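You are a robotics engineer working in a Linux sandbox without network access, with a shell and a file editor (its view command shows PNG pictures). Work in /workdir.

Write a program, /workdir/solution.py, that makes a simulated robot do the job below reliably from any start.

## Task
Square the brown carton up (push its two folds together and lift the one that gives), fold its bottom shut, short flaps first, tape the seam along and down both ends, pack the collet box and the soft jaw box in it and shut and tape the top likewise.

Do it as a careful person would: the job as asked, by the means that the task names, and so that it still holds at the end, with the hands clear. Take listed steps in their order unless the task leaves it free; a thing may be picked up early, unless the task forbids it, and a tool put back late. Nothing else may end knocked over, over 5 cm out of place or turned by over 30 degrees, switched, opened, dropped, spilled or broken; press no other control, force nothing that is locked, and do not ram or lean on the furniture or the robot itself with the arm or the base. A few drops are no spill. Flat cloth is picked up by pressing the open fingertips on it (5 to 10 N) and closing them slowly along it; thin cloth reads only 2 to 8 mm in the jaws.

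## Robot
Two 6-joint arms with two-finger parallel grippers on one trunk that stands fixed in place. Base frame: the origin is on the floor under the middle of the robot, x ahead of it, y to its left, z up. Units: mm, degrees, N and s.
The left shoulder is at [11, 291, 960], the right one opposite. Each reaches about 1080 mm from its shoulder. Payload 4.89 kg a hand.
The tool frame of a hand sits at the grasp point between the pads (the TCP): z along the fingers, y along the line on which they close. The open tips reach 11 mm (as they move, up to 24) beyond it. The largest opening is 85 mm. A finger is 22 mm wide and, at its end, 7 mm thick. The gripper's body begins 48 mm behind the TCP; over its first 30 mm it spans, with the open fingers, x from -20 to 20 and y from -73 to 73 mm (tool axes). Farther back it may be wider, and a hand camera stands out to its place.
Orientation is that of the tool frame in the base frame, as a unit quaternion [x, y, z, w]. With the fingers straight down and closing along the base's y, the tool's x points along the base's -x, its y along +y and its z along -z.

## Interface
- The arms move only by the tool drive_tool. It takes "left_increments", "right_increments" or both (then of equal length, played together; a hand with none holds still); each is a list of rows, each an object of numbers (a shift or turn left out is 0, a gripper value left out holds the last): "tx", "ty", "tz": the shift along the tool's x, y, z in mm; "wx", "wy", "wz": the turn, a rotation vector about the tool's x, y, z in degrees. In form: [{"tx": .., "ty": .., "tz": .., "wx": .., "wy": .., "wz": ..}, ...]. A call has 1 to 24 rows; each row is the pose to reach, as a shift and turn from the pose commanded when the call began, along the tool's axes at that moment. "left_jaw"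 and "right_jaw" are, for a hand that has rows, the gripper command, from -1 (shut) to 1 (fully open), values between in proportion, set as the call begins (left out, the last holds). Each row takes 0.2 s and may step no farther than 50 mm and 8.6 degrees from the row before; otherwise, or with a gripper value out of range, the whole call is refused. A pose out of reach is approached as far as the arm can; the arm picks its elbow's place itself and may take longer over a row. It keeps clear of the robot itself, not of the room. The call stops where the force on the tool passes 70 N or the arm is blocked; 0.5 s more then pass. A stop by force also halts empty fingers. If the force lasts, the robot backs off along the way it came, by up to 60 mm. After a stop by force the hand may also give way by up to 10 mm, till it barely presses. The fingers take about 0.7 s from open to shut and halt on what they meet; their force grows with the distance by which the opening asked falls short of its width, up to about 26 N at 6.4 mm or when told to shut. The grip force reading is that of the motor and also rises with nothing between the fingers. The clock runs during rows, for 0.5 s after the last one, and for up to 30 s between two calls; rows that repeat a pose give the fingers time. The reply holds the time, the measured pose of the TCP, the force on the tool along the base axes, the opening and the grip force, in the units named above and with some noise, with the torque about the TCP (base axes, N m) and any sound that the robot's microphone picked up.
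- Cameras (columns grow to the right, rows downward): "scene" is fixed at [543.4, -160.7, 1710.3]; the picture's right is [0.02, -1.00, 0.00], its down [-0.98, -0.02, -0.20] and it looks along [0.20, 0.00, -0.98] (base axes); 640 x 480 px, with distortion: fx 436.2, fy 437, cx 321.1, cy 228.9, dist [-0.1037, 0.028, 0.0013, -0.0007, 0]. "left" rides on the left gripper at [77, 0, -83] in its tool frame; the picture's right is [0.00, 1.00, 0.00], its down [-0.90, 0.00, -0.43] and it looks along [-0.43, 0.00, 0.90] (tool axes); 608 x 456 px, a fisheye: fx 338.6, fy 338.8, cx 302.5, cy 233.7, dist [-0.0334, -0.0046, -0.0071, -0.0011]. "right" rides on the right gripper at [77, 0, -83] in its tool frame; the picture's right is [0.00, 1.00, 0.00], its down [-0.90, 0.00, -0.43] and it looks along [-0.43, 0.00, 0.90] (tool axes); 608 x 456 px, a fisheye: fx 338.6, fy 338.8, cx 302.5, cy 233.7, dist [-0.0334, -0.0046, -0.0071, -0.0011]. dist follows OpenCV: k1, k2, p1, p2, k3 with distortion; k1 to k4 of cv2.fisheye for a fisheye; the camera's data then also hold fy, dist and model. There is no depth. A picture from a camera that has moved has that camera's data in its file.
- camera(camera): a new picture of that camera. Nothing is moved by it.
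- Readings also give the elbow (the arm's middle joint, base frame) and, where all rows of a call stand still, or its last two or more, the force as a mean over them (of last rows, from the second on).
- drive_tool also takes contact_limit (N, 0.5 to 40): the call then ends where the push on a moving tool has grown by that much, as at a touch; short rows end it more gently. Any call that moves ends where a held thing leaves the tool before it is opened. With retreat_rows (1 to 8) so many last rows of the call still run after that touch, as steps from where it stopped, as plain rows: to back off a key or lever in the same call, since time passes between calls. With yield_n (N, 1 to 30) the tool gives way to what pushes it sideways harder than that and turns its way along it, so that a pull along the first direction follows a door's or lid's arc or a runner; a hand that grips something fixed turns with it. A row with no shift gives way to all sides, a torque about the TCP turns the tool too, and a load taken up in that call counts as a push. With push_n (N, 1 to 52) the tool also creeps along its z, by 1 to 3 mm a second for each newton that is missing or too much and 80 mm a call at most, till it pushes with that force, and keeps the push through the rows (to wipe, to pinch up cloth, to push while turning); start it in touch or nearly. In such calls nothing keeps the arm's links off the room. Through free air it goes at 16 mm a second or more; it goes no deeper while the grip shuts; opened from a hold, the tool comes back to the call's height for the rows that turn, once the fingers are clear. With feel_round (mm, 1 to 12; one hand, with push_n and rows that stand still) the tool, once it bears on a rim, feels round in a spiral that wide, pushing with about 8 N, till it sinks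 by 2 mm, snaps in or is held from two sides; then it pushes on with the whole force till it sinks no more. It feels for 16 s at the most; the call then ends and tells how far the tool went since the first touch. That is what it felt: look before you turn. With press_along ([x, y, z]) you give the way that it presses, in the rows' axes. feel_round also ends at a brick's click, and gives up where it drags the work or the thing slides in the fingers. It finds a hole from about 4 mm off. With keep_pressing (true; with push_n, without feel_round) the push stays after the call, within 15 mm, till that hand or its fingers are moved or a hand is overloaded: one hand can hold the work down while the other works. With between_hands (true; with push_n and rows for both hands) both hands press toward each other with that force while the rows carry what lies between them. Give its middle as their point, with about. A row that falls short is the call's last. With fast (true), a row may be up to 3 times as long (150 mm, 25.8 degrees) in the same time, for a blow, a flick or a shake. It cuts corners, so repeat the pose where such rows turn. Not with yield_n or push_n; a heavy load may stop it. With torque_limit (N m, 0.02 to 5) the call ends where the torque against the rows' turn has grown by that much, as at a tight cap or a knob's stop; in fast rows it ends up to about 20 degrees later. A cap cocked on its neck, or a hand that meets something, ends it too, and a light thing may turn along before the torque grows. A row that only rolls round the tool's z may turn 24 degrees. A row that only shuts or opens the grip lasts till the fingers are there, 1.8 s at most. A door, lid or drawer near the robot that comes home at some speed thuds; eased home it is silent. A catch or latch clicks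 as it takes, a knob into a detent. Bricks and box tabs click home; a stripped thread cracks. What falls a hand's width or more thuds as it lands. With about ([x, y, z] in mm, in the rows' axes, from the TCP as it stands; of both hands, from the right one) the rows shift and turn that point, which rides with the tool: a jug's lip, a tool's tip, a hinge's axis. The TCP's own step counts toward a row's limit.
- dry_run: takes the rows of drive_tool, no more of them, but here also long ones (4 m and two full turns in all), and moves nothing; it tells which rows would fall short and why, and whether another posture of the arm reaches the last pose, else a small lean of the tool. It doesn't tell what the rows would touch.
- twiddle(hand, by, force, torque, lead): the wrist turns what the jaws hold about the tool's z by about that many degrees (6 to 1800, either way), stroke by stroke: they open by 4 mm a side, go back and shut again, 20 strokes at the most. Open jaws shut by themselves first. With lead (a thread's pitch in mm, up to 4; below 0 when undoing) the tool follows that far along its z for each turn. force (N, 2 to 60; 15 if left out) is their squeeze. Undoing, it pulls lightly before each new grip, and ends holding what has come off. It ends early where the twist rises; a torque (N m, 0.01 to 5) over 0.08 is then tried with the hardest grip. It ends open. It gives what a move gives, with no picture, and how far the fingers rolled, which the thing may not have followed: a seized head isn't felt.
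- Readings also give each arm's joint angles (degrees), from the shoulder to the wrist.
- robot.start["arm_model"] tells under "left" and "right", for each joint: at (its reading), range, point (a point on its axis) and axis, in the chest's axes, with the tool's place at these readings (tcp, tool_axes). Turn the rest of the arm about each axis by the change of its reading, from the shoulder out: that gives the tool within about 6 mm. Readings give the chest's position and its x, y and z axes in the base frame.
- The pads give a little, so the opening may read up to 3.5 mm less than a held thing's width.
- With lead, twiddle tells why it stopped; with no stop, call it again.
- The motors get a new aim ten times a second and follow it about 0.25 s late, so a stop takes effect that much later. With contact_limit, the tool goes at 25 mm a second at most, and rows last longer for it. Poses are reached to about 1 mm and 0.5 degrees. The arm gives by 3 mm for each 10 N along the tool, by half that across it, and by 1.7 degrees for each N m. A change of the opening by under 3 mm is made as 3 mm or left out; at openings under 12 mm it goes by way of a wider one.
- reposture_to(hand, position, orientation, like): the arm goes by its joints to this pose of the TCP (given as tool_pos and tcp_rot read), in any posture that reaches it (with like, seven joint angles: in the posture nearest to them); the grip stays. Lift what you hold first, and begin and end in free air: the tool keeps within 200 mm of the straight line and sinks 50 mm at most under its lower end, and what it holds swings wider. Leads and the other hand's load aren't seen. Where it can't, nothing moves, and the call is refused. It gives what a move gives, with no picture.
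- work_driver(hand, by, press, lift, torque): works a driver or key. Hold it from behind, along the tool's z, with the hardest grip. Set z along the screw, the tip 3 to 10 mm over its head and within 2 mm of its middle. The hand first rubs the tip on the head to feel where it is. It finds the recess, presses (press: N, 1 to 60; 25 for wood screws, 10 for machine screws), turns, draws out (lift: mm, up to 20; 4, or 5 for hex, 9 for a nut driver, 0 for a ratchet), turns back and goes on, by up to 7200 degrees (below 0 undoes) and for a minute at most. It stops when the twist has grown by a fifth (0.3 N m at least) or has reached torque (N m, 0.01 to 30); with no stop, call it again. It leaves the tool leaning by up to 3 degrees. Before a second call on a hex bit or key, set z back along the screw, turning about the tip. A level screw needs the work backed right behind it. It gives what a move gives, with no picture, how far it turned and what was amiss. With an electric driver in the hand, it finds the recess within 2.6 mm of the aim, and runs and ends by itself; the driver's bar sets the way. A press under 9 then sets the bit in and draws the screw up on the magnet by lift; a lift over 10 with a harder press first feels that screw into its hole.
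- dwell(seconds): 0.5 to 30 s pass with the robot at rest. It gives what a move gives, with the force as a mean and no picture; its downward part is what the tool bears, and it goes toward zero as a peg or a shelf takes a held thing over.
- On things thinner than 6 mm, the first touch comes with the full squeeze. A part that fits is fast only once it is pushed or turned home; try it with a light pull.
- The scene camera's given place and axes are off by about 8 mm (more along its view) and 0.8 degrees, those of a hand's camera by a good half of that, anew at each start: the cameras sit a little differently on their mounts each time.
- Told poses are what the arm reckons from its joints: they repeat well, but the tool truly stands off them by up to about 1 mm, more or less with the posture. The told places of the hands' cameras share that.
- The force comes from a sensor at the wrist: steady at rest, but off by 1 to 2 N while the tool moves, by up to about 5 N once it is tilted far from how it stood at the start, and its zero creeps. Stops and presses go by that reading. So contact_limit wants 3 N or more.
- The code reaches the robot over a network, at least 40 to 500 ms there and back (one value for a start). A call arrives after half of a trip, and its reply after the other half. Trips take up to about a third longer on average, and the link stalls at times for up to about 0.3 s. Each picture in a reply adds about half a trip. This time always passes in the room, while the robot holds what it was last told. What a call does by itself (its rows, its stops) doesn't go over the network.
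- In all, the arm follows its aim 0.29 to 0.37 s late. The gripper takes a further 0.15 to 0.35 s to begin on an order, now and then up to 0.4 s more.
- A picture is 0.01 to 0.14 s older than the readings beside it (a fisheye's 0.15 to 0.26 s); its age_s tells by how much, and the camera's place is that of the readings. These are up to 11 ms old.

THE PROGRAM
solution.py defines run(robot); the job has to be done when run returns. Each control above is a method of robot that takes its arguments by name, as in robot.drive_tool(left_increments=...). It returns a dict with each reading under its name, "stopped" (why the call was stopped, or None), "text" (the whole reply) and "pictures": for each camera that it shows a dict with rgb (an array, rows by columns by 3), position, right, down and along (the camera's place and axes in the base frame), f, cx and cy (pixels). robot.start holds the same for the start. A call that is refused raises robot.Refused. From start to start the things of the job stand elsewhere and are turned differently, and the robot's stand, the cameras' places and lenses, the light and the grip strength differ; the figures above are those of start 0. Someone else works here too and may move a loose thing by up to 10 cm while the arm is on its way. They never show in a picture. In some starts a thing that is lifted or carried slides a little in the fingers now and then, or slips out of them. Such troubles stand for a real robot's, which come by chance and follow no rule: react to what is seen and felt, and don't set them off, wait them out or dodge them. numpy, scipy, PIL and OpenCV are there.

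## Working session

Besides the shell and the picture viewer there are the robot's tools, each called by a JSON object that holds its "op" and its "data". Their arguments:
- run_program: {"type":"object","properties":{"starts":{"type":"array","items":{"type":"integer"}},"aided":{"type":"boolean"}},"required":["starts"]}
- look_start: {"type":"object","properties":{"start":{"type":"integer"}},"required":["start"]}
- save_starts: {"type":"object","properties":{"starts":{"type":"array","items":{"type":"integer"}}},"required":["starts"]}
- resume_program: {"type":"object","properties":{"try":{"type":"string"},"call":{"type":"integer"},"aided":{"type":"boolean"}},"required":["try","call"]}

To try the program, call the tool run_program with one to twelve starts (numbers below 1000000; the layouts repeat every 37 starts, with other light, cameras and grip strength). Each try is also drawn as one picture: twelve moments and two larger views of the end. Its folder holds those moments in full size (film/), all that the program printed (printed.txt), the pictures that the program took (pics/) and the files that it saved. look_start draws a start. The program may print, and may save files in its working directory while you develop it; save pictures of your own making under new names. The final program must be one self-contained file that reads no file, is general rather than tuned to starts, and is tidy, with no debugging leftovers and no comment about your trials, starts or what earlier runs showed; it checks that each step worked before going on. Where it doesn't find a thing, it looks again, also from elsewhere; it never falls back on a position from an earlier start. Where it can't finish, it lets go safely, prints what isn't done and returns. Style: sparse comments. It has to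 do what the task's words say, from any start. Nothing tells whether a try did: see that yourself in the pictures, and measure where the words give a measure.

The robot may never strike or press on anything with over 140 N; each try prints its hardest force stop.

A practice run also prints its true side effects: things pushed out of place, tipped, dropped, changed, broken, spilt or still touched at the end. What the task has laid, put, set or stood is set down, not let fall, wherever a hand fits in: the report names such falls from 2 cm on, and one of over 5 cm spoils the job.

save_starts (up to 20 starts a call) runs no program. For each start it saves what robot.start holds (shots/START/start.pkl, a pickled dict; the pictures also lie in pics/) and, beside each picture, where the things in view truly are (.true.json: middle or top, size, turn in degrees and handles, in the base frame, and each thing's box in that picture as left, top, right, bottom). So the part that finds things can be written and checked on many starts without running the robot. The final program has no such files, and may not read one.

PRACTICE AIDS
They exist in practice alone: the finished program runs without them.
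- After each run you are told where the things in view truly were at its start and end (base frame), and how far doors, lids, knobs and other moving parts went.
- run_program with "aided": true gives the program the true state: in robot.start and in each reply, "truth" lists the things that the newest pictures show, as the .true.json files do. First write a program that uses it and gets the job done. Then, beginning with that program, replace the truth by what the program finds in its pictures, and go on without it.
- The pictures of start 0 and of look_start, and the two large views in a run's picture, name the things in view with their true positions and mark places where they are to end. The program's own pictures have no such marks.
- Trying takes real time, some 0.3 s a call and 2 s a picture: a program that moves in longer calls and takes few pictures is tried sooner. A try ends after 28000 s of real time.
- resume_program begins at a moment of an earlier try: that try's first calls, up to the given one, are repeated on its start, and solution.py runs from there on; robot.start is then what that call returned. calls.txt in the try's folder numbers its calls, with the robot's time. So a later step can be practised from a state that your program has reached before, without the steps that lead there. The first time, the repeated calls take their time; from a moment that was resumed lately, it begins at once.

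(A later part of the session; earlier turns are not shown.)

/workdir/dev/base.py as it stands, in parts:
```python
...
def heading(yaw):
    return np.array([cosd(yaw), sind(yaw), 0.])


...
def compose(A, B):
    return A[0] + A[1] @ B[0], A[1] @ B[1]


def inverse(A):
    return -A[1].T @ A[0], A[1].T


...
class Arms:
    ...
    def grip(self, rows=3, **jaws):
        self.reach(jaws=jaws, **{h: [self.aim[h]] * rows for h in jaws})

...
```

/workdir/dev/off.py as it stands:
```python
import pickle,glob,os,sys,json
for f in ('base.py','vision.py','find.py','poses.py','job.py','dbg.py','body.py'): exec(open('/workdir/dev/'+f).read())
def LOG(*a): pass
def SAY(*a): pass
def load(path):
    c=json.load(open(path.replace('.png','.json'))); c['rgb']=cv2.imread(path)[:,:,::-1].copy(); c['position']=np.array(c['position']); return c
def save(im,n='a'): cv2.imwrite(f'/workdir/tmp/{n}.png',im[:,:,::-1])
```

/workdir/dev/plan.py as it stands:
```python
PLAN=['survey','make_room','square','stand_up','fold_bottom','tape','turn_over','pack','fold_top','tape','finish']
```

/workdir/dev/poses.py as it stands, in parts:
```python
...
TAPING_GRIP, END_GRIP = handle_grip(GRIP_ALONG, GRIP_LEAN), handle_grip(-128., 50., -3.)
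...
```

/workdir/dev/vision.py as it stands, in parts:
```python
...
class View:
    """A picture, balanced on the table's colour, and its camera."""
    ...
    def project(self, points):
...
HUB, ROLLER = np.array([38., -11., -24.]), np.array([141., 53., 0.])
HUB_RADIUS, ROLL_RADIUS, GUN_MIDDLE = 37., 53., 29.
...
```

{"op": "resume_program", "data": {"try": "027_start21", "call": 82, "aided": true}}

```text
start 21: the program ran to its end; ended at 539 s after 155 calls; force stops 0; side effects: none; picture: runs/029_start21/film.png
truly, at the start (base frame, mm): brown carton middle [736.0, -145.0, 742.0], turned -18.0 degrees; collet box middle [632.0, 62.0, 758.0], turned 97.0 degrees; brown carton inside top [723.0, -188.0, 813.0], turned -18.0 degrees; soft jaw box middle [789.0, 63.0, 760.0], turned 143.0 degrees; brown carton left top flap middle [733.0, -58.0, 748.0], turned to 0.0 degrees (shut 90.0, open 0.0); brown carton left bottom flap middle [683.0, -215.0, 748.0], turned to 0.0 degrees (shut 90.0, open 0.0); brown carton front top flap middle [763.0, -63.0, 742.0], turned to 0.0 degrees (shut 90.0, open 0.0); brown carton front bottom flap middle [710.0, -228.0, 742.0], turned to 0.0 degrees (shut 90.0, open 0.0); brown carton left wall middle [708.0, -136.0, 748.0], turned to 2.0 degrees (shut 90.0, open 0.0); leaflet middle [1026.0, 110.0, 873.0], turned -34.0 degrees; brown carton back bottom flap middle [843.0, -270.0, 751.0], turned to 0.0 degrees (shut 90.0, open 0.0); brown carton back top flap middle [896.0, -106.0, 751.0], turned to 0.0 degrees (shut 90.0, open 0.0); brown carton back wall middle [870.0, -188.0, 751.0], turned to 178.0 degrees (shut 90.0, open 0.0)
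truly, at the end (base frame, mm): brown carton middle [631.0, -107.0, 861.0], turned -39.0 degrees; collet box middle [623.0, 247.0, 758.0], turned -135.0 degrees; brown carton inside top [677.0, -52.0, 906.0], turned -39.0 degrees; soft jaw box middle [740.0, 321.0, 760.0], turned -135.0 degrees; red tape gun middle [1075.0, -392.0, 769.0], turned 28.0 degrees; brown carton left bottom flap middle [627.0, -13.0, 908.0], turned to 91.1 degrees (shut 90.0, open 0.0); brown carton left wall middle [601.0, 11.0, 861.0], turned to 87.5 degrees (shut 90.0, open 0.0); brown carton front bottom flap middle [649.0, -86.0, 934.0], turned to 51.3 degrees (shut 90.0, open 0.0); brown carton back bottom flap middle [709.0, -22.0, 934.0], turned to 51.5 degrees (shut 90.0, open 0.0); brown carton left top flap middle [601.0, 11.0, 779.0], turned to 0.0 degrees (shut 90.0, open 0.0); brown carton back wall middle [727.0, 0.0, 861.0], turned to 92.5 degrees (shut 90.0, open 0.0); brown carton right bottom flap middle [731.0, -95.0, 909.0], turned to 89.0 degrees (shut 90.0, open 0.0); brown carton front top flap middle [631.0, -107.0, 775.0], turned to -0.2 degrees (shut 90.0, open 0.0); brown carton back top flap middle [726.0, -1.0, 775.0], turned to 1.3 degrees (shut 90.0, open 0.0); brown carton right wall middle [758.0, -118.0, 861.0], turned to 87.5 degrees (shut 90.0, open 0.0); brown carton right top flap middle [758.0, -118.0, 779.0], turned to -0.0 degrees (shut 90.0, open 0.0)
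truly, parts that move: brown carton left top flap turns from 90 (shut) to 0 (open) degrees: 0 at the start, 0 to 0 on the way, 0 at the end; brown carton left bottom flap turns from 90 (shut) to 0 (open) degrees: 0 at the start, 0 to 152.1 on the way, 91.1 at the end; brown carton front top flap turns from 90 (shut) to 0 (open) degrees: 0 at the start, -0.2 to 0.4 on the way, -0.2 at the end; brown carton front bottom flap turns from 90 (shut) to 0 (open) degrees: 0 at the start, 0 to 88.5 on the way, 51.3 at the end; brown carton left wall turns from 90 (shut) to 0 (open) degrees: 2 at the start, 2 to 135 on the way, 87.5 at the end; brown carton back bottom flap turns from 90 (shut) to 0 (open) degrees: 0 at the start, 0 to 88.7 on the way, 51.5 at the end; brown carton back top flap turns from 90 (shut) to 0 (open) degrees: 0 at the start, 0 to 1.4 on the way, 1.3 at the end; brown carton back wall turns from 90 (shut) to 0 (open) degrees: 178 at the start, 45 to 178 on the way, 92.5 at the end
.5 -57.5] lw=90 c=[605, -80, 861] y=-72 t=90
  pinched t263 L [-13.5  -0.2  -0.6] R [14.   0.3  0.3] lw=90 c=[606, -81, 861] y=-72 t=90
  carried t266 L [-11.6  -6.   -0.6] R [13.4  6.5  0. ] lw=90 c=[621, -110, 869] y=-45 t=90
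  down t267 L [-11.7  -6.4   2.2] R [13.4  5.9  1.8] lw=90 c=[621, -109, 861] y=-45 t=90
  STOP t 268.2 stopped in row 4 (left hand): the held thing left the tool; the commanded pose is now the 
carton t275 [671.5 -60.3 -45.5  90.2  -0.4  -2.3  -0.6  -0.1] 102 0.02 | true [671.5 -58.5] lw=90 c=[620, -109, 861] y=-45 t=90
== 4 fold_bottom call 135
  bent True t285 L [3.5 0.  2.5] R [-1.1  2.   0.4] lbf=151 lw=89 rbf=148 c=[622, -111, 861] y=-45 t=90
  off t295 L [ 1.2 -0.1 -0.7] R [ 1.1  1.2 -1.8] lbf=91 lw=89 rbf=89 c=[621, -111, 861] y=-45 t=90
carton t298 [674.4 -61.3 -44.6  87.1  -1.2  88.1   0.5  88.5] 126 0.07 | true [673. -61.] lbf=91 lw=89 rbf=89 c=[621, -111, 861] y=-45 t=90
  bent True t308 L [1.6 1.7 3.9] R [ 0.9 -1.9  4.9] bbf=88 fbf=88 lbf=91 lw=88 rbf=90 c=[631, -107, 861] y=-39 t=90
  off t318 L [ 1.1 -0.2 -0.3] R [ 1.4  1.1 -1.5] bbf=52 fbf=51 lbf=91 lw=88 rbf=89 c=[631, -107, 861] y=-39 t=90
carton t321 [679.8 -53.8 -39.8  87.5  50.5  89.5  53.4  89.4] 192 0.06 | true [679.5 -53.5] bbf=52 fbf=51 lbf=91 lw=88 rbf=89 c=[631, -107, 861] y=-39 t=90
== 5 tape call 152
gun t328 [1117.1 -393.8   53.1] [1117.0, -392.0, 769.0] 54.0 
gun t356 [1069.7 -395.3   27.6] [1070.0, -394.0, 769.0] 29.0 
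grip t370 [-40.8  28.9   0.8] 4 0.8 
grip t379 [-41.9  33.    0.8] 4 0.79 
  laid [ 0.5 -0.4 -1. ] t390 L [ 2.  -0.3 -0.5] R [-0.3  1.9 -3.6] bbf=52 fbf=51 lbf=91 lw=88 rbf=89 c=[631, -107, 861] y=-39 t=90
gun t403 [1074.5 -395.2   26.7] [1075.0, -394.0, 769.0] 28.0 
grip t417 [-41.   28.9   0.7] 3 0.85 
  STOP t 419.7 stopped in row 8 (right hand): the held thing left the tool; the commanded pose is now the
gun t428 [1073.2 -390.5   50.4] [1073.0, -388.0, 769.0] 51.0 
gun t456 [1068.7 -393.3   28.5] [1069.0, -392.0, 769.0] 29.0 
grip t470 [-41.   29.2   0.8] 5 0.77 
grip t479 [-42.2  32.5   0.7] 3 0.84 
  laid [ 0.5  0.2 -1.2] t490 L [ 1.5 -0.4 -0.4] R [-0.3  1.7 -3.8] bbf=52 fbf=51 lbf=91 lw=88 rbf=89 c=[631, -107, 861] y=-39 t=90
gun t502 [1072.3 -393.1   27.8] [1073.0, -392.0, 769.0] 29.0 
grip t516 [-41.6  28.9   0.7] 4 0.79 
grip t526 [-45.7  35.6   0.7] 5 0.71 
  laid [ 0.3  0.4 -1.6] t536 L [ 1.5 -0.1 -0.6] R [-0.2  1.3 -3. ] bbf=52 fbf=51 lbf=91 lw=88 rbf=89 c=[631, -107, 861] y=-39 t=90
TROUBLE the tape gun could not be taken
```

```bash
cd /workdir; head -32 runs/029_start21/printed.txt | cut -c1-200; python3 - <<'E'
exec(open('/workdir/dev/off.py').read())
st=pickle.load(open('/workdir/runs/029_start21/s5.pkl','rb'))
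ims=[]
for f in sorted(glob.glob('/workdir/runs/029_start21/k*grip.pkl'))[:6]:
    d=pickle.load(open(f,'rb')); V=View('right',d['pic'],st['mounts'])
    g=[t for t in d['truth'] if 'gun' in t['name']]; print(f[-14:],g and (g[0]['centre'],g[0]['tilt'],g[0]['handles']), d['w'])
    im=np.uint8(np.clip(V.rgb,0,1)*255).copy()
    P=compose(d['poses']['right'],inverse(TAPING_GRIP))
    for r,c in ((HUB_RADIUS,(0,255,0)),(ROLL_RADIUS,(0,255,255))):
        q=V.project(np.array([P[0]+P[1]@(HUB+heading(k)*r) for k in range(0,360,10)]))
        for p in q: cv2.circle(im,tuple(map(int,p)),2,c,-1)
    ims.append(im)
save(np.vstack([np.hstack(ims[:3]),np.hstack(ims[3:])]))
E
```

```text
== 2 square call 82
  squeezed t177 L [-39.8   2.2  10.8] R [36.9 -0.5  0.6] lw=4 c=[670, -63, 742] y=-42 t=0
  9 t178 L [-34.1  -0.2   8.5] R [32.8 -0.3  2. ] lw=9 c=[670, -63, 742] y=-42 t=0
  30 t181 L [-10.6  -0.5   2.2] R [11.5 -0.2  2.3] lw=29 c=[670, -62, 742] y=-42 t=0
  70 t185 L [-3.5  0.3  1.3] R [3.  0.1 0.9] lw=77 c=[669, -61, 750] y=-41 t=5
  120 t189 L [-10.5   0.    0.8] R [ 9.7 -0.6  1.4] lw=126 c=[669, -60, 752] y=-41 t=6
  125 t190 L [-9.6 -0.2 -0.1] R [10.  -0.6  3.3] lw=135 c=[669, -60, 759] y=-42 t=10
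  held t198 L [-10.1  -0.3   0.2] R [ 9.3 -0.2  3.8] lw=135 c=[669, -59, 760] y=-42 t=10
  released t200 L [-2.2 -0.1  1.3] R [-0.4 -0.1 -0.1] lw=92 c=[668, -59, 753] y=-41 t=6
  leftoff t203 L [-1.9 -0.2  1.6] R [ 0.2  0.2 -0.5] lw=87 c=[667, -58, 742] y=-42 t=0
carton t207 [669.  -60.3 -41.8  87.3   0.    1.3  -0.5   0.4] 122 0.08 | true [669.5 -60.5] lw=87 c=None y=None t=None
== 3 stand_up call 98
  pinched t215 L [-14.7  -0.2   0.6] R [14.9  0.2 -0.7] lw=86 c=None y=None t=None
  carried t218 L [-11.6   7.   -1. ] R [10.1 -6.7 -0.5] lw=86 c=None y=None t=None
  down t219 L [-12.6   5.9   2. ] R [11.6 -7.   0. ] lw=87 c=None y=None t=None
  STOP t 220.5 stopped in row 4 (left hand): the held thing left the tool; the commanded pose is now the 
carton t227 [671.2 -57.2 -71.9  87.3   0.    1.1  -0.9   0.6] 120 0.03 | true [672.  -57.5] lw=87 c=None y=None t=None
  pinched t236 L [-13.6  -0.5  -0.5] R [14.2  0.3 -0.3] lw=90 c=None y=None t=None
  carried t245 L [-14.9   0.2  -1.6] R [16.2  2.7 -0.6] lw=89 c=None y=None t=None
  down t246 L [-16.3   0.6   2.7] R [14.1  4.1  5. ] lw=90 c=None y=None t=None
  STOP t 247.7 stopped in row 4 (right hand): the held thing left the tool; the commanded pose is now the
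carton t255 [674.3 -57.9 -71.9  88.3  -1.5  -2.7   0.8  -0.1] 98 0.0 | true [673.5 -57.5] lw=90 c=[605, -80, 861] y=-72 t=90
  pinched t263 L [-13.5  -0.2  -0.6] R [14.   0.3  0.3] lw=90 c=[606, -81, 861] y=-72 t=90
  carried t266 L [-11.6  -6.   -0.6] R [13.4  6.5  0. ] lw=90 c=[621, -110, 869] y=-45 t=90
  down t267 L [-11.7  -6.4   2.2] R [13.4  5.9  1.8] lw=90 c=[621, -109, 861] y=-45 t=90
  STOP t 268.2 stopped in row 4 (left hand): the held thing left the tool; the commanded pose is now the 
carton t275 [671.5 -60.3 -45.5  90.2  -0.4  -2.3  -0.6  -0.1] 102 0.02 | true [671.5 -58.5] lw=90 c=[620, -109, 861] y=-45 t=90
== 4 fold_bottom call 135
  bent True t285 L [3.5 0.  2.5] R [-1.1  2.   0.4] lbf=151 lw=89 rbf=148 c=[622, -111, 861] y=-45 t=90
  off t295 L [ 1.2 -0.1 -0.7] R [ 1.1  1.2 -1.8] lbf=91 lw=89 rbf=89 c=[621, -111, 861] y=-45 t=90
carton t298 [674.4 -61.3 -44.6  87.1  -1.2  88.1   0.5  88.5] 126 0.07 | true [673. -61.] lbf=91 lw=89 rbf=89 c=[621, -111, 861] y=-45 t=90
  bent True t308 L [1.6 1.7 3.9] R [ 0.9 -1.9  4.9] bbf=88 fbf=88 lbf=91 lw=88 rbf=90 c=[631, -107, 861] y=-39 t=90
/k000_grip.pkl ([1071.0, -396.0, 769.0], 0, [[997.0, -455.0, 769.0]]) {'left': 85.3, 'right': 22.1}
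/k001_grip.pkl ([919.0, -302.0, 967.0], 92, [[947.0, -336.0, 1051.0]]) {'left': 85.3, 'right': 22.1}
/k002_grip.pkl ([1076.0, -395.0, 769.0], 0, [[1000.0, -453.0, 769.0]]) {'left': 85.3, 'right': 22.1}
/k003_grip.pkl ([1070.0, -393.0, 769.0], 0, [[997.0, -454.0, 769.0]]) {'left': 85.3, 'right': 22.1}
/k004_grip.pkl ([918.0, -302.0, 967.0], 92, [[946.0, -337.0, 1051.0]]) {'left': 85.3, 'right': 22.1}
/k005_grip.pkl ([1073.0, -392.0, 769.0], 0, [[1000.0, -452.0, 769.0]]) {'left': 85.3, 'right': 22.1}
```

View /workdir/tmp/a.png

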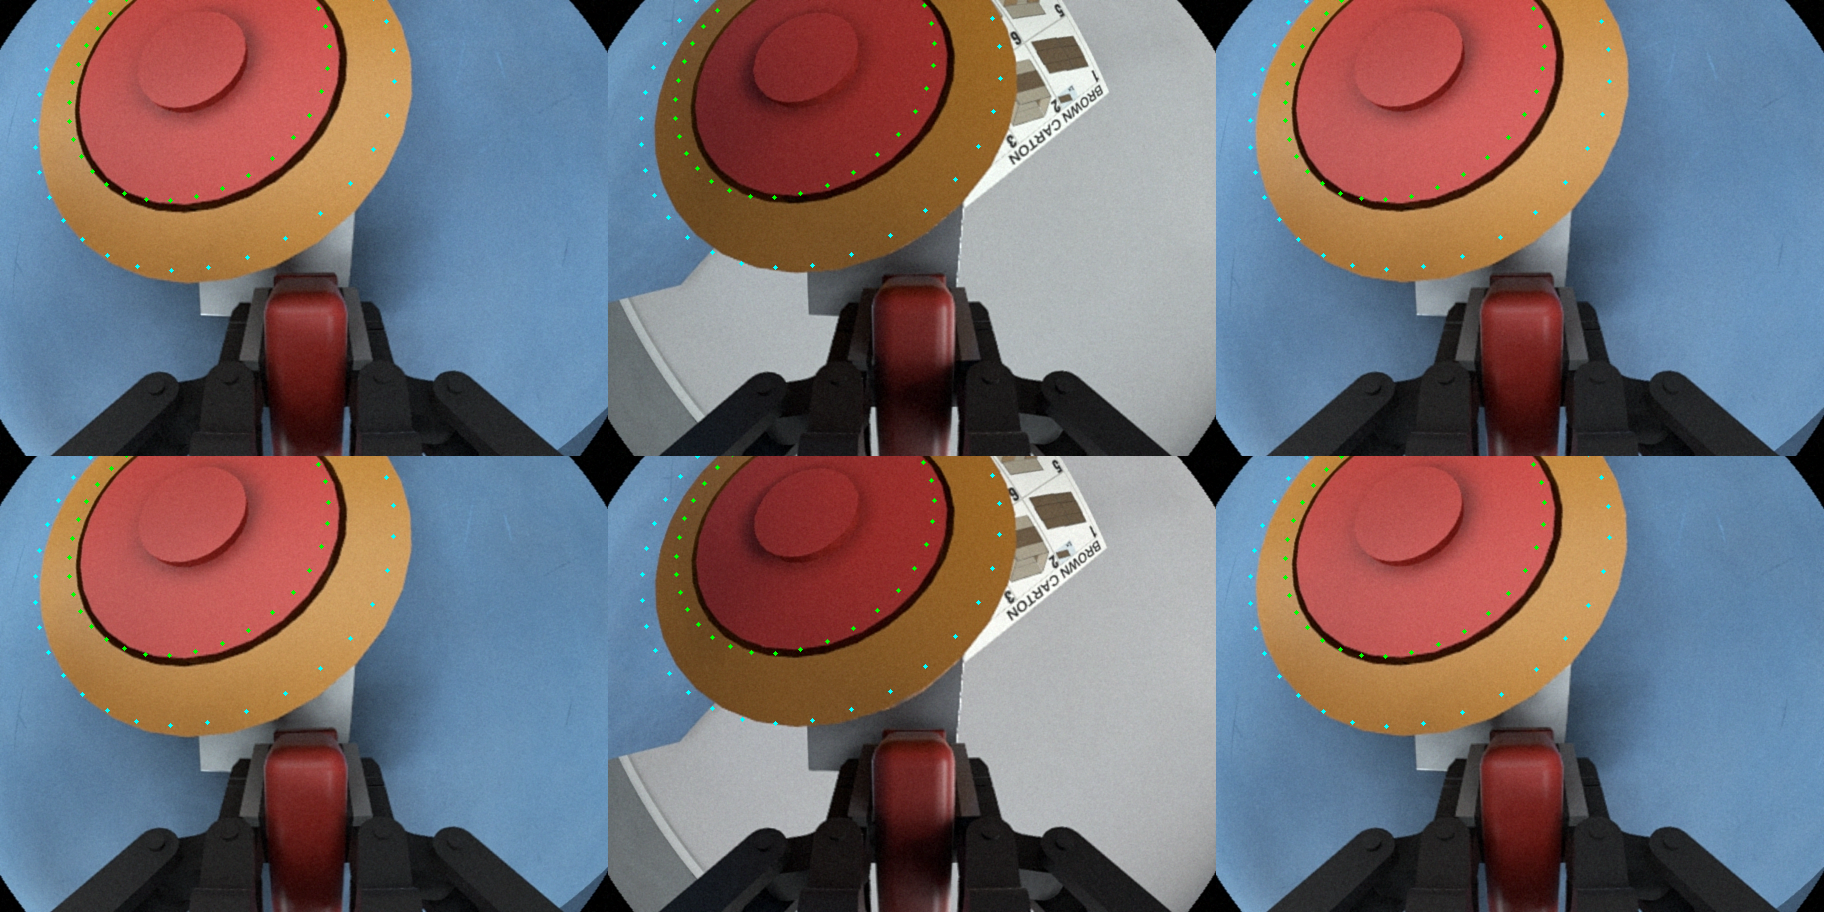

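```bash
cd /workdir; wc -l dev/*.py; cat dev/mk.sh
```

```text
  238 dev/base.py
   15 dev/body.py
   26 dev/cam.py
   22 dev/dbg.py
   20 dev/e1.py
   12 dev/e10.py
   21 dev/e11.py
   23 dev/e12.py
   20 dev/e13.py
   16 dev/e14.py
   21 dev/e15.py
   31 dev/e16.py
   26 dev/e17.py
   22 dev/e18.py
   12 dev/e19.py
   22 dev/e2.py
   10 dev/e20.py
   26 dev/e21.py
   11 dev/e3.py
   26 dev/e4.py
   21 dev/e5.py
   22 dev/e6.py
   18 dev/e7.py
   24 dev/e8.py
   21 dev/e9.py
   44 dev/ex.py
   95 dev/find.py
  599 dev/job.py
   28 dev/kin.py
   69 dev/lib0.py
   88 dev/mock.py
    7 dev/off.py
    1 dev/plan.py
   63 dev/poses.py
   14 dev/sheet.py
   18 dev/t.py
   30 dev/tail.py
   20 dev/tools.py
  233 dev/vision.py
   12 dev/x1.py
 2047 total
#!/bin/bash
# usage: mk.sh LAST [run-prefix step]
cd /workdir/dev
R=None; if [ -n "$2" ]; then R="'$(ls -d /workdir/runs/$2*)/s$3.pkl'"; python3 -c "import pickle;print('call',pickle.load(open($R,'rb'))['calls'])"; fi
(cat base.py vision.py find.py poses.py job.py dbg.py tail.py; cat plan.py; echo "RESUME=$R; LAST=$1") > ../solution.py; python3 -c "import ast;ast.parse(open('/workdir/solution.py').read())"
```

```bash
cd /workdir/dev; cat base.py vision.py
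```

```text
import numpy as np
import cv2
from scipy.spatial.transform import Rotation

UP = np.array([0., 0., 1.])
HANDS = ('left', 'right')
TIP = 23.5          # shut fingertips beyond the TCP


class Trouble(Exception):
    pass


# ---------------------------------------------------------------- geometry

def unit(v):
    v = np.asarray(v, float)
    return v / np.linalg.norm(v)


def cosd(a):
    return np.cos(np.radians(a))


def sind(a):
    return np.sin(np.radians(a))


def heading(yaw):
    return np.array([cosd(yaw), sind(yaw), 0.])


def wrap(angle, period=360):
    return (angle + period / 2) % period - period / 2


def turn(axis, angle):
    return Rotation.from_rotvec(unit(axis) * np.radians(angle)).as_matrix()


def axes(z, x):
    z = unit(z)
    x = unit(x - z * (x @ z))
    return np.column_stack([x, np.cross(z, x), z])


def leaning(side, lean):
    """Tool axes with the wrist leaning toward `side` and the camera on that side."""
    return axes(-UP * cosd(lean) - side * sind(lean), side * cosd(lean) - UP * sind(lean))


def placed(point, R, offset):
    """The pose that puts the tool point `offset` at `point`."""
    return np.asarray(point, float) - R @ np.asarray(offset, float), R


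def shifted(pose, by):
    return pose[0] + by, pose[1]


def compose(A, B):
    return A[0] + A[1] @ B[0], A[1] @ B[1]


def inverse(A):
    return -A[1].T @ A[0], A[1].T


def backed(pose, by):
    return pose[0] - pose[1][:, 2] * by, pose[1]


def angle_between(A, B):
    return np.degrees(Rotation.from_matrix(A.T @ B).magnitude())


# ---------------------------------------------------------------- kinematics

MIRROR = np.diag([1., -1., 1.])
SHOULDER = np.array([60., -420., 960.])
UPPER, FORE, SIDE, WRIST, HAND = 425., 392., 134., 100., 242.
LIMITS = np.array([[-170, 170], [-95, 112], [2, 164], [-66, 273], [0, 170], [-175, 175]], float)


def solve(hand, pose):
    """Joint angles, the stretch from shoulder to wrist, and the points of the arm."""
    p, R = pose
    if hand == 'left':
        p, R = MIRROR @ p, MIRROR @ R @ MIRROR
    z = R[:, 2]
    w = p - HAND * z - SHOULDER
    q1 = np.arctan2(w[1], w[0]) - np.arcsin(min(1., SIDE / np.hypot(w[0], w[1])))
    out = np.array([np.cos(q1), np.sin(q1), 0.])
    side = np.cross(UP, out)
    link = unit(np.cross(z, side) + 1e-9)
    w1 = w - WRIST * link
    stretch = np.hypot(w1 @ out, w1[2])
    q3 = np.arccos(np.clip((stretch ** 2 - UPPER ** 2 - FORE ** 2) / (2 * UPPER * FORE), -1, 1))
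    q2 = np.arctan2(w1 @ out, w1[2]) - np.arctan2(FORE * np.sin(q3), UPPER + FORE * np.cos(q3))
    q4 = q2 + q3 + np.pi / 2 - np.arctan2(link @ out, link[2])
    q5 = np.arccos(np.clip(z @ side, -1, 1))
    q6 = np.arctan2(R[:, 0] @ np.cross(link, z), -R[:, 0] @ link)
    q = np.degrees([q1, q2, q3, q4, q5, q6])
    q[3] = wrap(q[3] - 103.5) + 103.5
    elbow = UPPER * (out * np.sin(q2) + UP * np.cos(q2))
    points = SHOULDER + np.array([138 * side, elbow + 138 * side, elbow + 7 * side, w1 - 127 * side,
                                  w1, w, w + WRIST * z, w + HAND * z])
    return q, stretch, points @ MIRROR if hand == 'left' else points


def tool_axes(hand, q):
    out = heading(q[0])
    side = np.cross(UP, out)
    pitch = q[1] + q[2] + 90 - q[3]
    link = out * sind(pitch) + UP * cosd(pitch)
    z = cosd(q[4]) * side + sind(q[4]) * np.cross(side, link)
    R = axes(z, -cosd(q[5]) * link + sind(q[5]) * np.cross(link, z))
    return MIRROR @ R @ MIRROR if hand == 'left' else R


def slack(hand, pose):
    """Positive where the arm reaches the pose; about degrees or mm to spare."""
    q, stretch, _ = solve(hand, pose)
    return min((q - LIMITS[:, 0]).min(), (LIMITS[:, 1] - q).min(), q[4] - 8, UPPER + FORE - 2 - stretch)


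def swing(hand, start, goal):
    """A straight path whose turn follows the joints, so that none passes its end."""
    qa, qb = solve(hand, start)[0], solve(hand, goal)[0]
    n = int(max(np.abs(qb - qa)[3:].max() / 12, angle_between(start[1], goal[1]) / 12)) + 1
    return [(start[0] + (goal[0] - start[0]) * s, tool_axes(hand, qa + (qb - qa) * s))
            for s in np.arange(1, n) / n] + [goal]


# ---------------------------------------------------------------- the arms

class Arms:
    def __init__(self, robot):
        self.robot = robot
        self.read = dict(robot.start)
        self.aim = {h: self.pose(h) for h in HANDS}
        self.zero = {h: np.zeros(3) for h in HANDS}

    def pose(self, hand):
        return (np.array(self.read[hand + '_tool_pos'], float),
                Rotation.from_quat(self.read[hand + '_tcp_rot']).as_matrix())

    def point(self, hand, offset):
        p, R = self.pose(hand)
        return p + R @ np.asarray(offset, float)

    def force(self, hand):
        return np.array(self.read[hand + '_force'], float) - self.zero[hand]

    def width(self, hand):
        return float(self.read[hand + '_width'])

    def wait(self, seconds=.5):
        self.read.update(self.robot.dwell(seconds=seconds))

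    def tare(self, *hands):
        self.wait()
        for h in hands:
            self.zero[h] = np.array(self.read[h + '_force'], float)

    def picture(self, camera):
        self.read.update(self.robot.camera(camera=camera))
        return self.read['pictures'][camera]

    def rows(self, paths, step, twist):
        at = dict(self.aim)
        rows = {h: [] for h in paths}
        for i in range(max(len(p) for p in paths.values())):
            to = {h: p[min(i, len(p) - 1)] for h, p in paths.items()}
            n = max(max(np.linalg.norm(to[h][0] - at[h][0]) / step, angle_between(at[h][1], to[h][1]) / twist)
                    for h in paths)
            n = int(n - 1e-6) + 1
            for h in paths:
                spin = Rotation.from_matrix(at[h][1].T @ to[h][1]).as_rotvec()
                rows[h] += [(at[h][0] + (to[h][0] - at[h][0]) * s, at[h][1] @ Rotation.from_rotvec(spin * s).as_matrix())
                            for s in np.arange(1, n + 1) / n]
                at[h] = to[h]
        return rows

    def move(self, left=None, right=None, step=30., twist=7., jaws=None, **options):
        """Drives through poses; jaws are openings in mm. False if a touch or a loss ended it."""
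        paths = {h: p if isinstance(p, list) else [p] for h, p in zip(HANDS, (left, right)) if p is not None}
        rows = self.rows(paths, step, twist)
        for first in range(0, len(next(iter(rows.values()))), 24):
            call = dict(options)
            for h in rows:
                p0, R0 = self.aim[h]
                call[h + '_increments'] = [
                    dict(zip(('tx', 'ty', 'tz', 'wx', 'wy', 'wz'), map(float, [
                        *(R0.T @ (p - p0)), *Rotation.from_matrix(R0.T @ R).as_rotvec(degrees=True)])))
                    for p, R in rows[h][first:first + 24]]
                if jaws and h in jaws:
                    call[h + '_jaw'] = float(np.clip(jaws[h] / 42.5 - 1, -1, 1))
            reply = self.robot.drive_tool(**call)
            self.read.update(reply)
            DEBUG(self, reply)
            self.aim.update({h: rows[h][first:first + 24][-1] for h in rows})
            if reply['stopped']:
                self.settle(*HANDS)
                if 'as much as was asked' in reply['stopped'] or 'left the tool' in reply['stopped']:
                    return False
                raise Trouble('a move was stopped')
            for h in rows:
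                if any(key.startswith(h + ' hand') for key in reply):
                    miss = np.linalg.norm(self.pose(h)[0] - self.aim[h][0]) + angle_between(self.pose(h)[1], self.aim[h][1])
                    self.settle(h)
                    if miss > 10:
                        raise Trouble(f'the {h} arm fell short')
        return True

    def settle(self, *hands):
        self.aim.update({h: self.pose(h) for h in hands})

    def reach(self, left=None, right=None, **options):
        """A move that is seen through when something leaves a hand on the way."""
        if not self.move(left, right, **options):
            self.move(*[p[-1] if isinstance(p, list) else p for p in (left, right)], **options)

    def grip(self, rows=3, **jaws):
        self.reach(jaws=jaws, **{h: [self.aim[h]] * rows for h in jaws})

    def travel(self, height, jaws=None, step=45., **goals):
        """Up to `height`, across and down to the goals."""
        paths = {}
        self.settle(*goals)
        for h, goal in goals.items():
            start = self.aim[h]
            a = shifted(start, UP * max(0., height - start[0][2]))
            b = shifted(goal, UP * max(0., height - goal[0][2]))
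            paths[h] = a, swing(h, a, b), goal
        n = max(len(p[1]) for p in paths.values())
        paths = {h: [a] + [mid[(i * len(mid)) // n] for i in range(n)] + [goal] for h, (a, mid, goal) in paths.items()}
        return self.move(jaws=jaws, step=step, twist=8., **paths)


# ---------------------------------------------------------------- pictures

TABLE = 740.
TABLE_COLOUR = np.array([104., 142., 177.])
COLOURS = {     # hue from, hue to, saturation from, saturation to
    'table': (185, 240, .17, 1), 'brown': (12, 47, .17, 1), 'card': (12, 47, .17, .56), 'tape': (15, 42, .58, 1),
    'yellow': (42, 100, .5, 1), 'green': (115, 180, .35, 1), 'red': (-25, 12, .35, 1),
    'warm': (-25, 47, .25, 1)}


class View:
    """A picture, balanced on the table's colour, and its camera."""

    def __init__(self, name, picture, mounts):
        self.name, self.data, self.mounts = name, picture, mounts
        self.size = picture['rgb'].shape[1::-1]
        self.rgb = picture['rgb'].astype(np.float32) / 255
        patch = self.sample(self.rgb, level_grid(np.array([650., 0., TABLE]), np.eye(3), 450, 450, 10))
        hue, saturation, value = cv2.split(cv2.cvtColor(patch, cv2.COLOR_RGB2HSV))
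        blue = (hue > 180) & (hue < 240) & (saturation > .17)
        if blue.sum() > 40:
            blue &= value > .75 * np.percentile(value[blue], 85)
            self.rgb *= (TABLE_COLOUR / 255 / np.median(patch[blue], axis=0)).astype(np.float32)
        self.hsv = cv2.cvtColor(cv2.GaussianBlur(self.rgb, (0, 0), .6), cv2.COLOR_RGB2HSV)

    def frame(self):
        told = np.column_stack([self.data[k] for k in ('right', 'down', 'along')])
        mount = self.mounts[self.name]
        return self.data['position'] + told @ mount[:3], told @ Rotation.from_rotvec(mount[3:], degrees=True).as_matrix()

    def project(self, points):
        eye, R = self.frame()
        x, y, z = np.moveaxis((points - eye) @ R, -1, 0)
        c, k = self.data, self.data['dist']
        if c['model'] == 'fisheye':
            r = np.hypot(x, y) + 1e-9
            t = np.arctan2(r, z)
            t2 = np.minimum(t, 1.2) ** 2
            s = t * (1 + t2 * (k[0] + t2 * (k[1] + t2 * (k[2] + t2 * k[3])))) / r
            x, y = x * s, y * s
        else:
            x, y = x / np.maximum(z, 1.), y / np.maximum(z, 1.)
            r2 = np.minimum(x * x + y * y, 1.8)
            s = 1 + r2 * (k[0] + r2 * (k[1] + r2 * k[4]))
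            x, y = (x * s + 2 * k[2] * x * y + k[3] * (r2 + 2 * x * x),
                    y * s + k[2] * (r2 + 2 * y * y) + 2 * k[3] * x * y)
        return np.stack([c['f'] * x + c['cx'], c['fy'] * y + c['cy']], -1)

    def shows(self, points):
        q = self.project(points)
        return ((q > 2) & (q < np.array(self.size) - 3)).all(-1)

    def mask(self, colour):
        first, last, least, most = COLOURS[colour]
        hue, saturation, value = cv2.split(self.hsv)
        return (((hue - first) % 360 <= last - first) & (saturation >= least) & (saturation <= most)
                & (value > (.3 if colour == 'table' else .16))).astype(np.float32)

    def sample(self, image, points):
        return pixels(image, self.project(points))


def pixels(image, q):
    q = q.astype(np.float32)
    flat = q.reshape(1, -1, 2) if q.ndim == 2 else q
    return cv2.remap(image, flat, None, cv2.INTER_LINEAR).reshape(q.shape[:-1] + image.shape[2:])


def level_grid(centre, R, half_x, half_y, step):
    x, y = np.meshgrid(np.arange(-half_x, half_x + 1e-6, step), np.arange(-half_y, half_y + 1e-6, step))
    return centre + x[..., None] * R[:, 0] + y[..., None] * R[:, 1]


# ---------------------------------------------------------------- fitting shapes made of blocks

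def blocks(parts):
    return tuple(np.array(column, float) for column in zip(*parts))


def hits(shape, eye, points):
    centres, Rs, halves = shape
    origin = np.einsum('mi,mij->mj', eye - centres, Rs)
    way = np.einsum('ni,mij->nmj', points - eye, Rs) + 1e-9
    a, b = (-halves - origin) / way, (halves - origin) / way
    return (np.minimum(a, b).max(-1) < np.maximum(a, b).min(-1)).any(-1)


def on_blocks(shape, index, local):
    centres, Rs, halves = shape
    return centres[index] + np.einsum('nij,nj->ni', Rs[index], local * halves[index])


def outline(view, shape, spacing):
    """Points of the blocks' edges on the outline in this view, and the way out of the shape at each."""
    index, local, along = [], [], []
    for i, half in enumerate(shape[2]):
        for k in range(3):
            n = int(2 * half[k] / spacing)
            for s in (np.arange(n) + .5) * 2 / max(n, 1) - 1:
                for corner in ((1, 1), (1, -1), (-1, 1), (-1, -1)):
                    index.append(i)
                    local.append(np.insert(np.array(corner, float), k, s))
                    along.append(shape[1][i][:, k])
    index, local = np.array(index), np.array(local)
    eye = view.frame()[0]
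    points = on_blocks(shape, index, local)
    out = np.cross(along, points - eye)
    out /= np.linalg.norm(out, axis=1, keepdims=True) + 1e-9
    covered = [hits(shape, eye, points + out * d) for d in (-5, -.3, .3, 5)]
    out[covered[2]] *= -1
    keep = (covered[0] == covered[1]) & (covered[2] == covered[3]) & (covered[1] != covered[2]) & view.shows(points)
    return index[keep], local[keep], np.array(along)[keep], out[keep]


def edges_near(view, field, points, along, out, reach):
    """Where the field falls through zero across each edge: pixels, normals, and which were found."""
    q = view.project(points)
    tangent, outward = view.project(points + along) - q, view.project(points + out) - q
    normal = tangent[:, ::-1] * [1, -1] / (np.linalg.norm(tangent, axis=1, keepdims=True) + 1e-9)
    scale = (normal * outward).sum(1)
    normal *= np.sign(scale)[:, None]
    span = max(2., reach * np.median(np.abs(scale)))
    t = np.arange(-span - 4, span + 4.01, .5)
    profile = pixels(field, q[:, None] + t[:, None] * normal[:, None])
    i = np.arange(8, len(t) - 8)
    falls = ((profile[:, i] > 0) & (profile[:, i + 1] <= 0)
             & (sum(profile[:, i - d] for d in (3, 5, 7)) > 1.5) & (sum(profile[:, i + d] for d in (4, 6, 8)) < -1.5))
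    best = i[np.where(falls, np.abs(t[i]), 1e3).argmin(1)]
    before, after = profile[np.arange(len(q)), best], profile[np.arange(len(q)), best + 1]
    shift = t[best] + .5 * before / np.maximum(before - after, 1e-6)
    wrong = (profile[:, len(t) // 2 - 7] < -.5) | (profile[:, len(t) // 2 + 7] > .5)
    return q + shift[:, None] * normal, normal, falls.any(1), wrong


def contrast(view, colour, ground):
    thing = view.mask(colour)
    return cv2.GaussianBlur(thing - (view.mask(ground) if ground else 1 - thing), (0, 0), .8)


def fit(views, model, guess, spread, colour, ground='table', cameras=(), spacing=10.):
    """Fits model(parameters) to its outline on the table, and with it the mounts of the named cameras.
    Returns the parameters, the count of outline points that agree, and the share that contradict."""
    fields = [contrast(view, colour, ground) for view in views]
    mounts, guess, n = views[0].mounts, np.array(guess, float), len(guess)
    prior = np.concatenate([guess] + [np.zeros(6)] * len(cameras))
    sigma = np.concatenate([spread] + [np.array([4, 4, 5, .5, .5, .5]) * (2 if c == 'scene' else 1) for c in cameras])
    x = np.concatenate([guess] + [mounts[c] for c in cameras])
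    found = []

    def misses(y):
        mounts.update({c: y[n + 6 * i:n + 6 * i + 6] for i, c in enumerate(cameras)})
        shape = model(y[:n])
        return np.concatenate([((view.project(on_blocks(shape, index, local)) - q) * normal).sum(1)
                               for view, index, local, q, normal in found])

    for reach, soft in ((24, 8.), (14, 4.), (8, 2.), (4, 1.), (3, .8)):
        shape, found, against = model(x[:n]), [], 0
        for view, field in zip(views, fields):
            index, local, along, out = outline(view, shape, spacing)
            if len(index):
                q, normal, ok, wrong = edges_near(view, field, on_blocks(shape, index, local), along, out, reach)
                found.append((view, index[ok], local[ok], q[ok], normal[ok]))
                against += wrong.sum()
        if sum(len(f[1]) for f in found) < 8:
            return guess, 0, 1.
        for _ in range(3):
            r = misses(x)
            J = np.column_stack([(misses(x + d) - r) / .02 for d in np.eye(len(x)) * .02])
            w = .3 / (1 + (r / soft) ** 2)
            x = x - np.linalg.solve(J.T @ (J * w[:, None]) + np.diag(sigma ** -2.), J.T @ (w * r) + (x - prior) / sigma ** 2)
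    agree = int((np.abs(misses(x)) < 1.5).sum())
    return x[:n], agree, against / (agree + against + 1e-9)


# ---------------------------------------------------------------- the things

LONG, WIDE, HIGH, BOARD, FLAP = 100., 70., 50.5, 3.5, 70.      # half inside sizes, board, flap length
BOXES = {'collet box': ('green', np.array([105., 48., 36.])), 'soft jaw box': ('yellow', np.array([90., 55., 40.]))}


def level(yaw):
    return turn(UP, yaw)


def carton_blocks(centre, R, corner=90., upper=(0, 0, 0, 0), lower=(0, 0, 0, 0)):
    """R holds the long way, the way across and the tube's axis. Flaps: near, right, far, left."""
    a, b, c = R.T
    slant = a * cosd(corner) + b * sind(corner)
    parts = []
    for i, (along, half, middle) in enumerate(((a, LONG, -slant * WIDE), (slant, WIDE, a * LONG),
                                               (-a, LONG, slant * WIDE), (-slant, WIDE, -a * LONG))):
        out, height = np.cross(along, c), HIGH - 4 * (i % 2)
        middle = centre + middle + out * BOARD / 2
        parts.append((middle, np.column_stack([along, c, out]), (half, height, BOARD / 2)))
        for end, fold in ((c, upper[i]), (-c, lower[i])):
            way = end * cosd(fold) - out * sind(fold)
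            parts.append((middle + end * height + way * FLAP / 2, np.column_stack([along, way, np.cross(along, way)]),
                          (half - 3, FLAP / 2, BOARD / 2)))
    return blocks(parts)


def lying_carton(x, y, yaw, corner, **flaps):
    """x, y: the middle of the long wall that lies on the table."""
    a = heading(yaw)
    centre = np.array([x, y, TABLE + BOARD]) + WIDE * (a * cosd(corner) + UP * sind(corner))
    return carton_blocks(centre, np.column_stack([a, UP, np.cross(a, UP)]), corner, **flaps)


def box_blocks(x, y, yaw, size):
    return blocks([((x, y, TABLE + size[2] / 2), level(yaw), size / 2)])


# The gun's frame: x from the handle to the nose, z along the roller, down as it lies.
HUB, ROLLER = np.array([38., -11., -24.]), np.array([141., 53., 0.])
HUB_RADIUS, ROLL_RADIUS, GUN_MIDDLE = 37., 53., 29.


def disc(pose, centre, radius, half_thickness):
    p, R = pose
    return [(p + R @ centre, R @ level(k), (radius, radius * np.tan(np.radians(7.5)), half_thickness))
            for k in range(0, 180, 15)]


def lying_gun(x, y, yaw):
    ahead = heading(yaw)
    return np.array([x, y, TABLE + GUN_MIDDLE]), np.column_stack([ahead, np.cross(ahead, UP), -UP])


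def gun_blocks(pose):
    p, R = pose
    return blocks(disc(pose, HUB * [1, 1, 0], ROLL_RADIUS, 24.) + [(p + R @ [-88, 18, 0], R, (62, 10, 15))])
```

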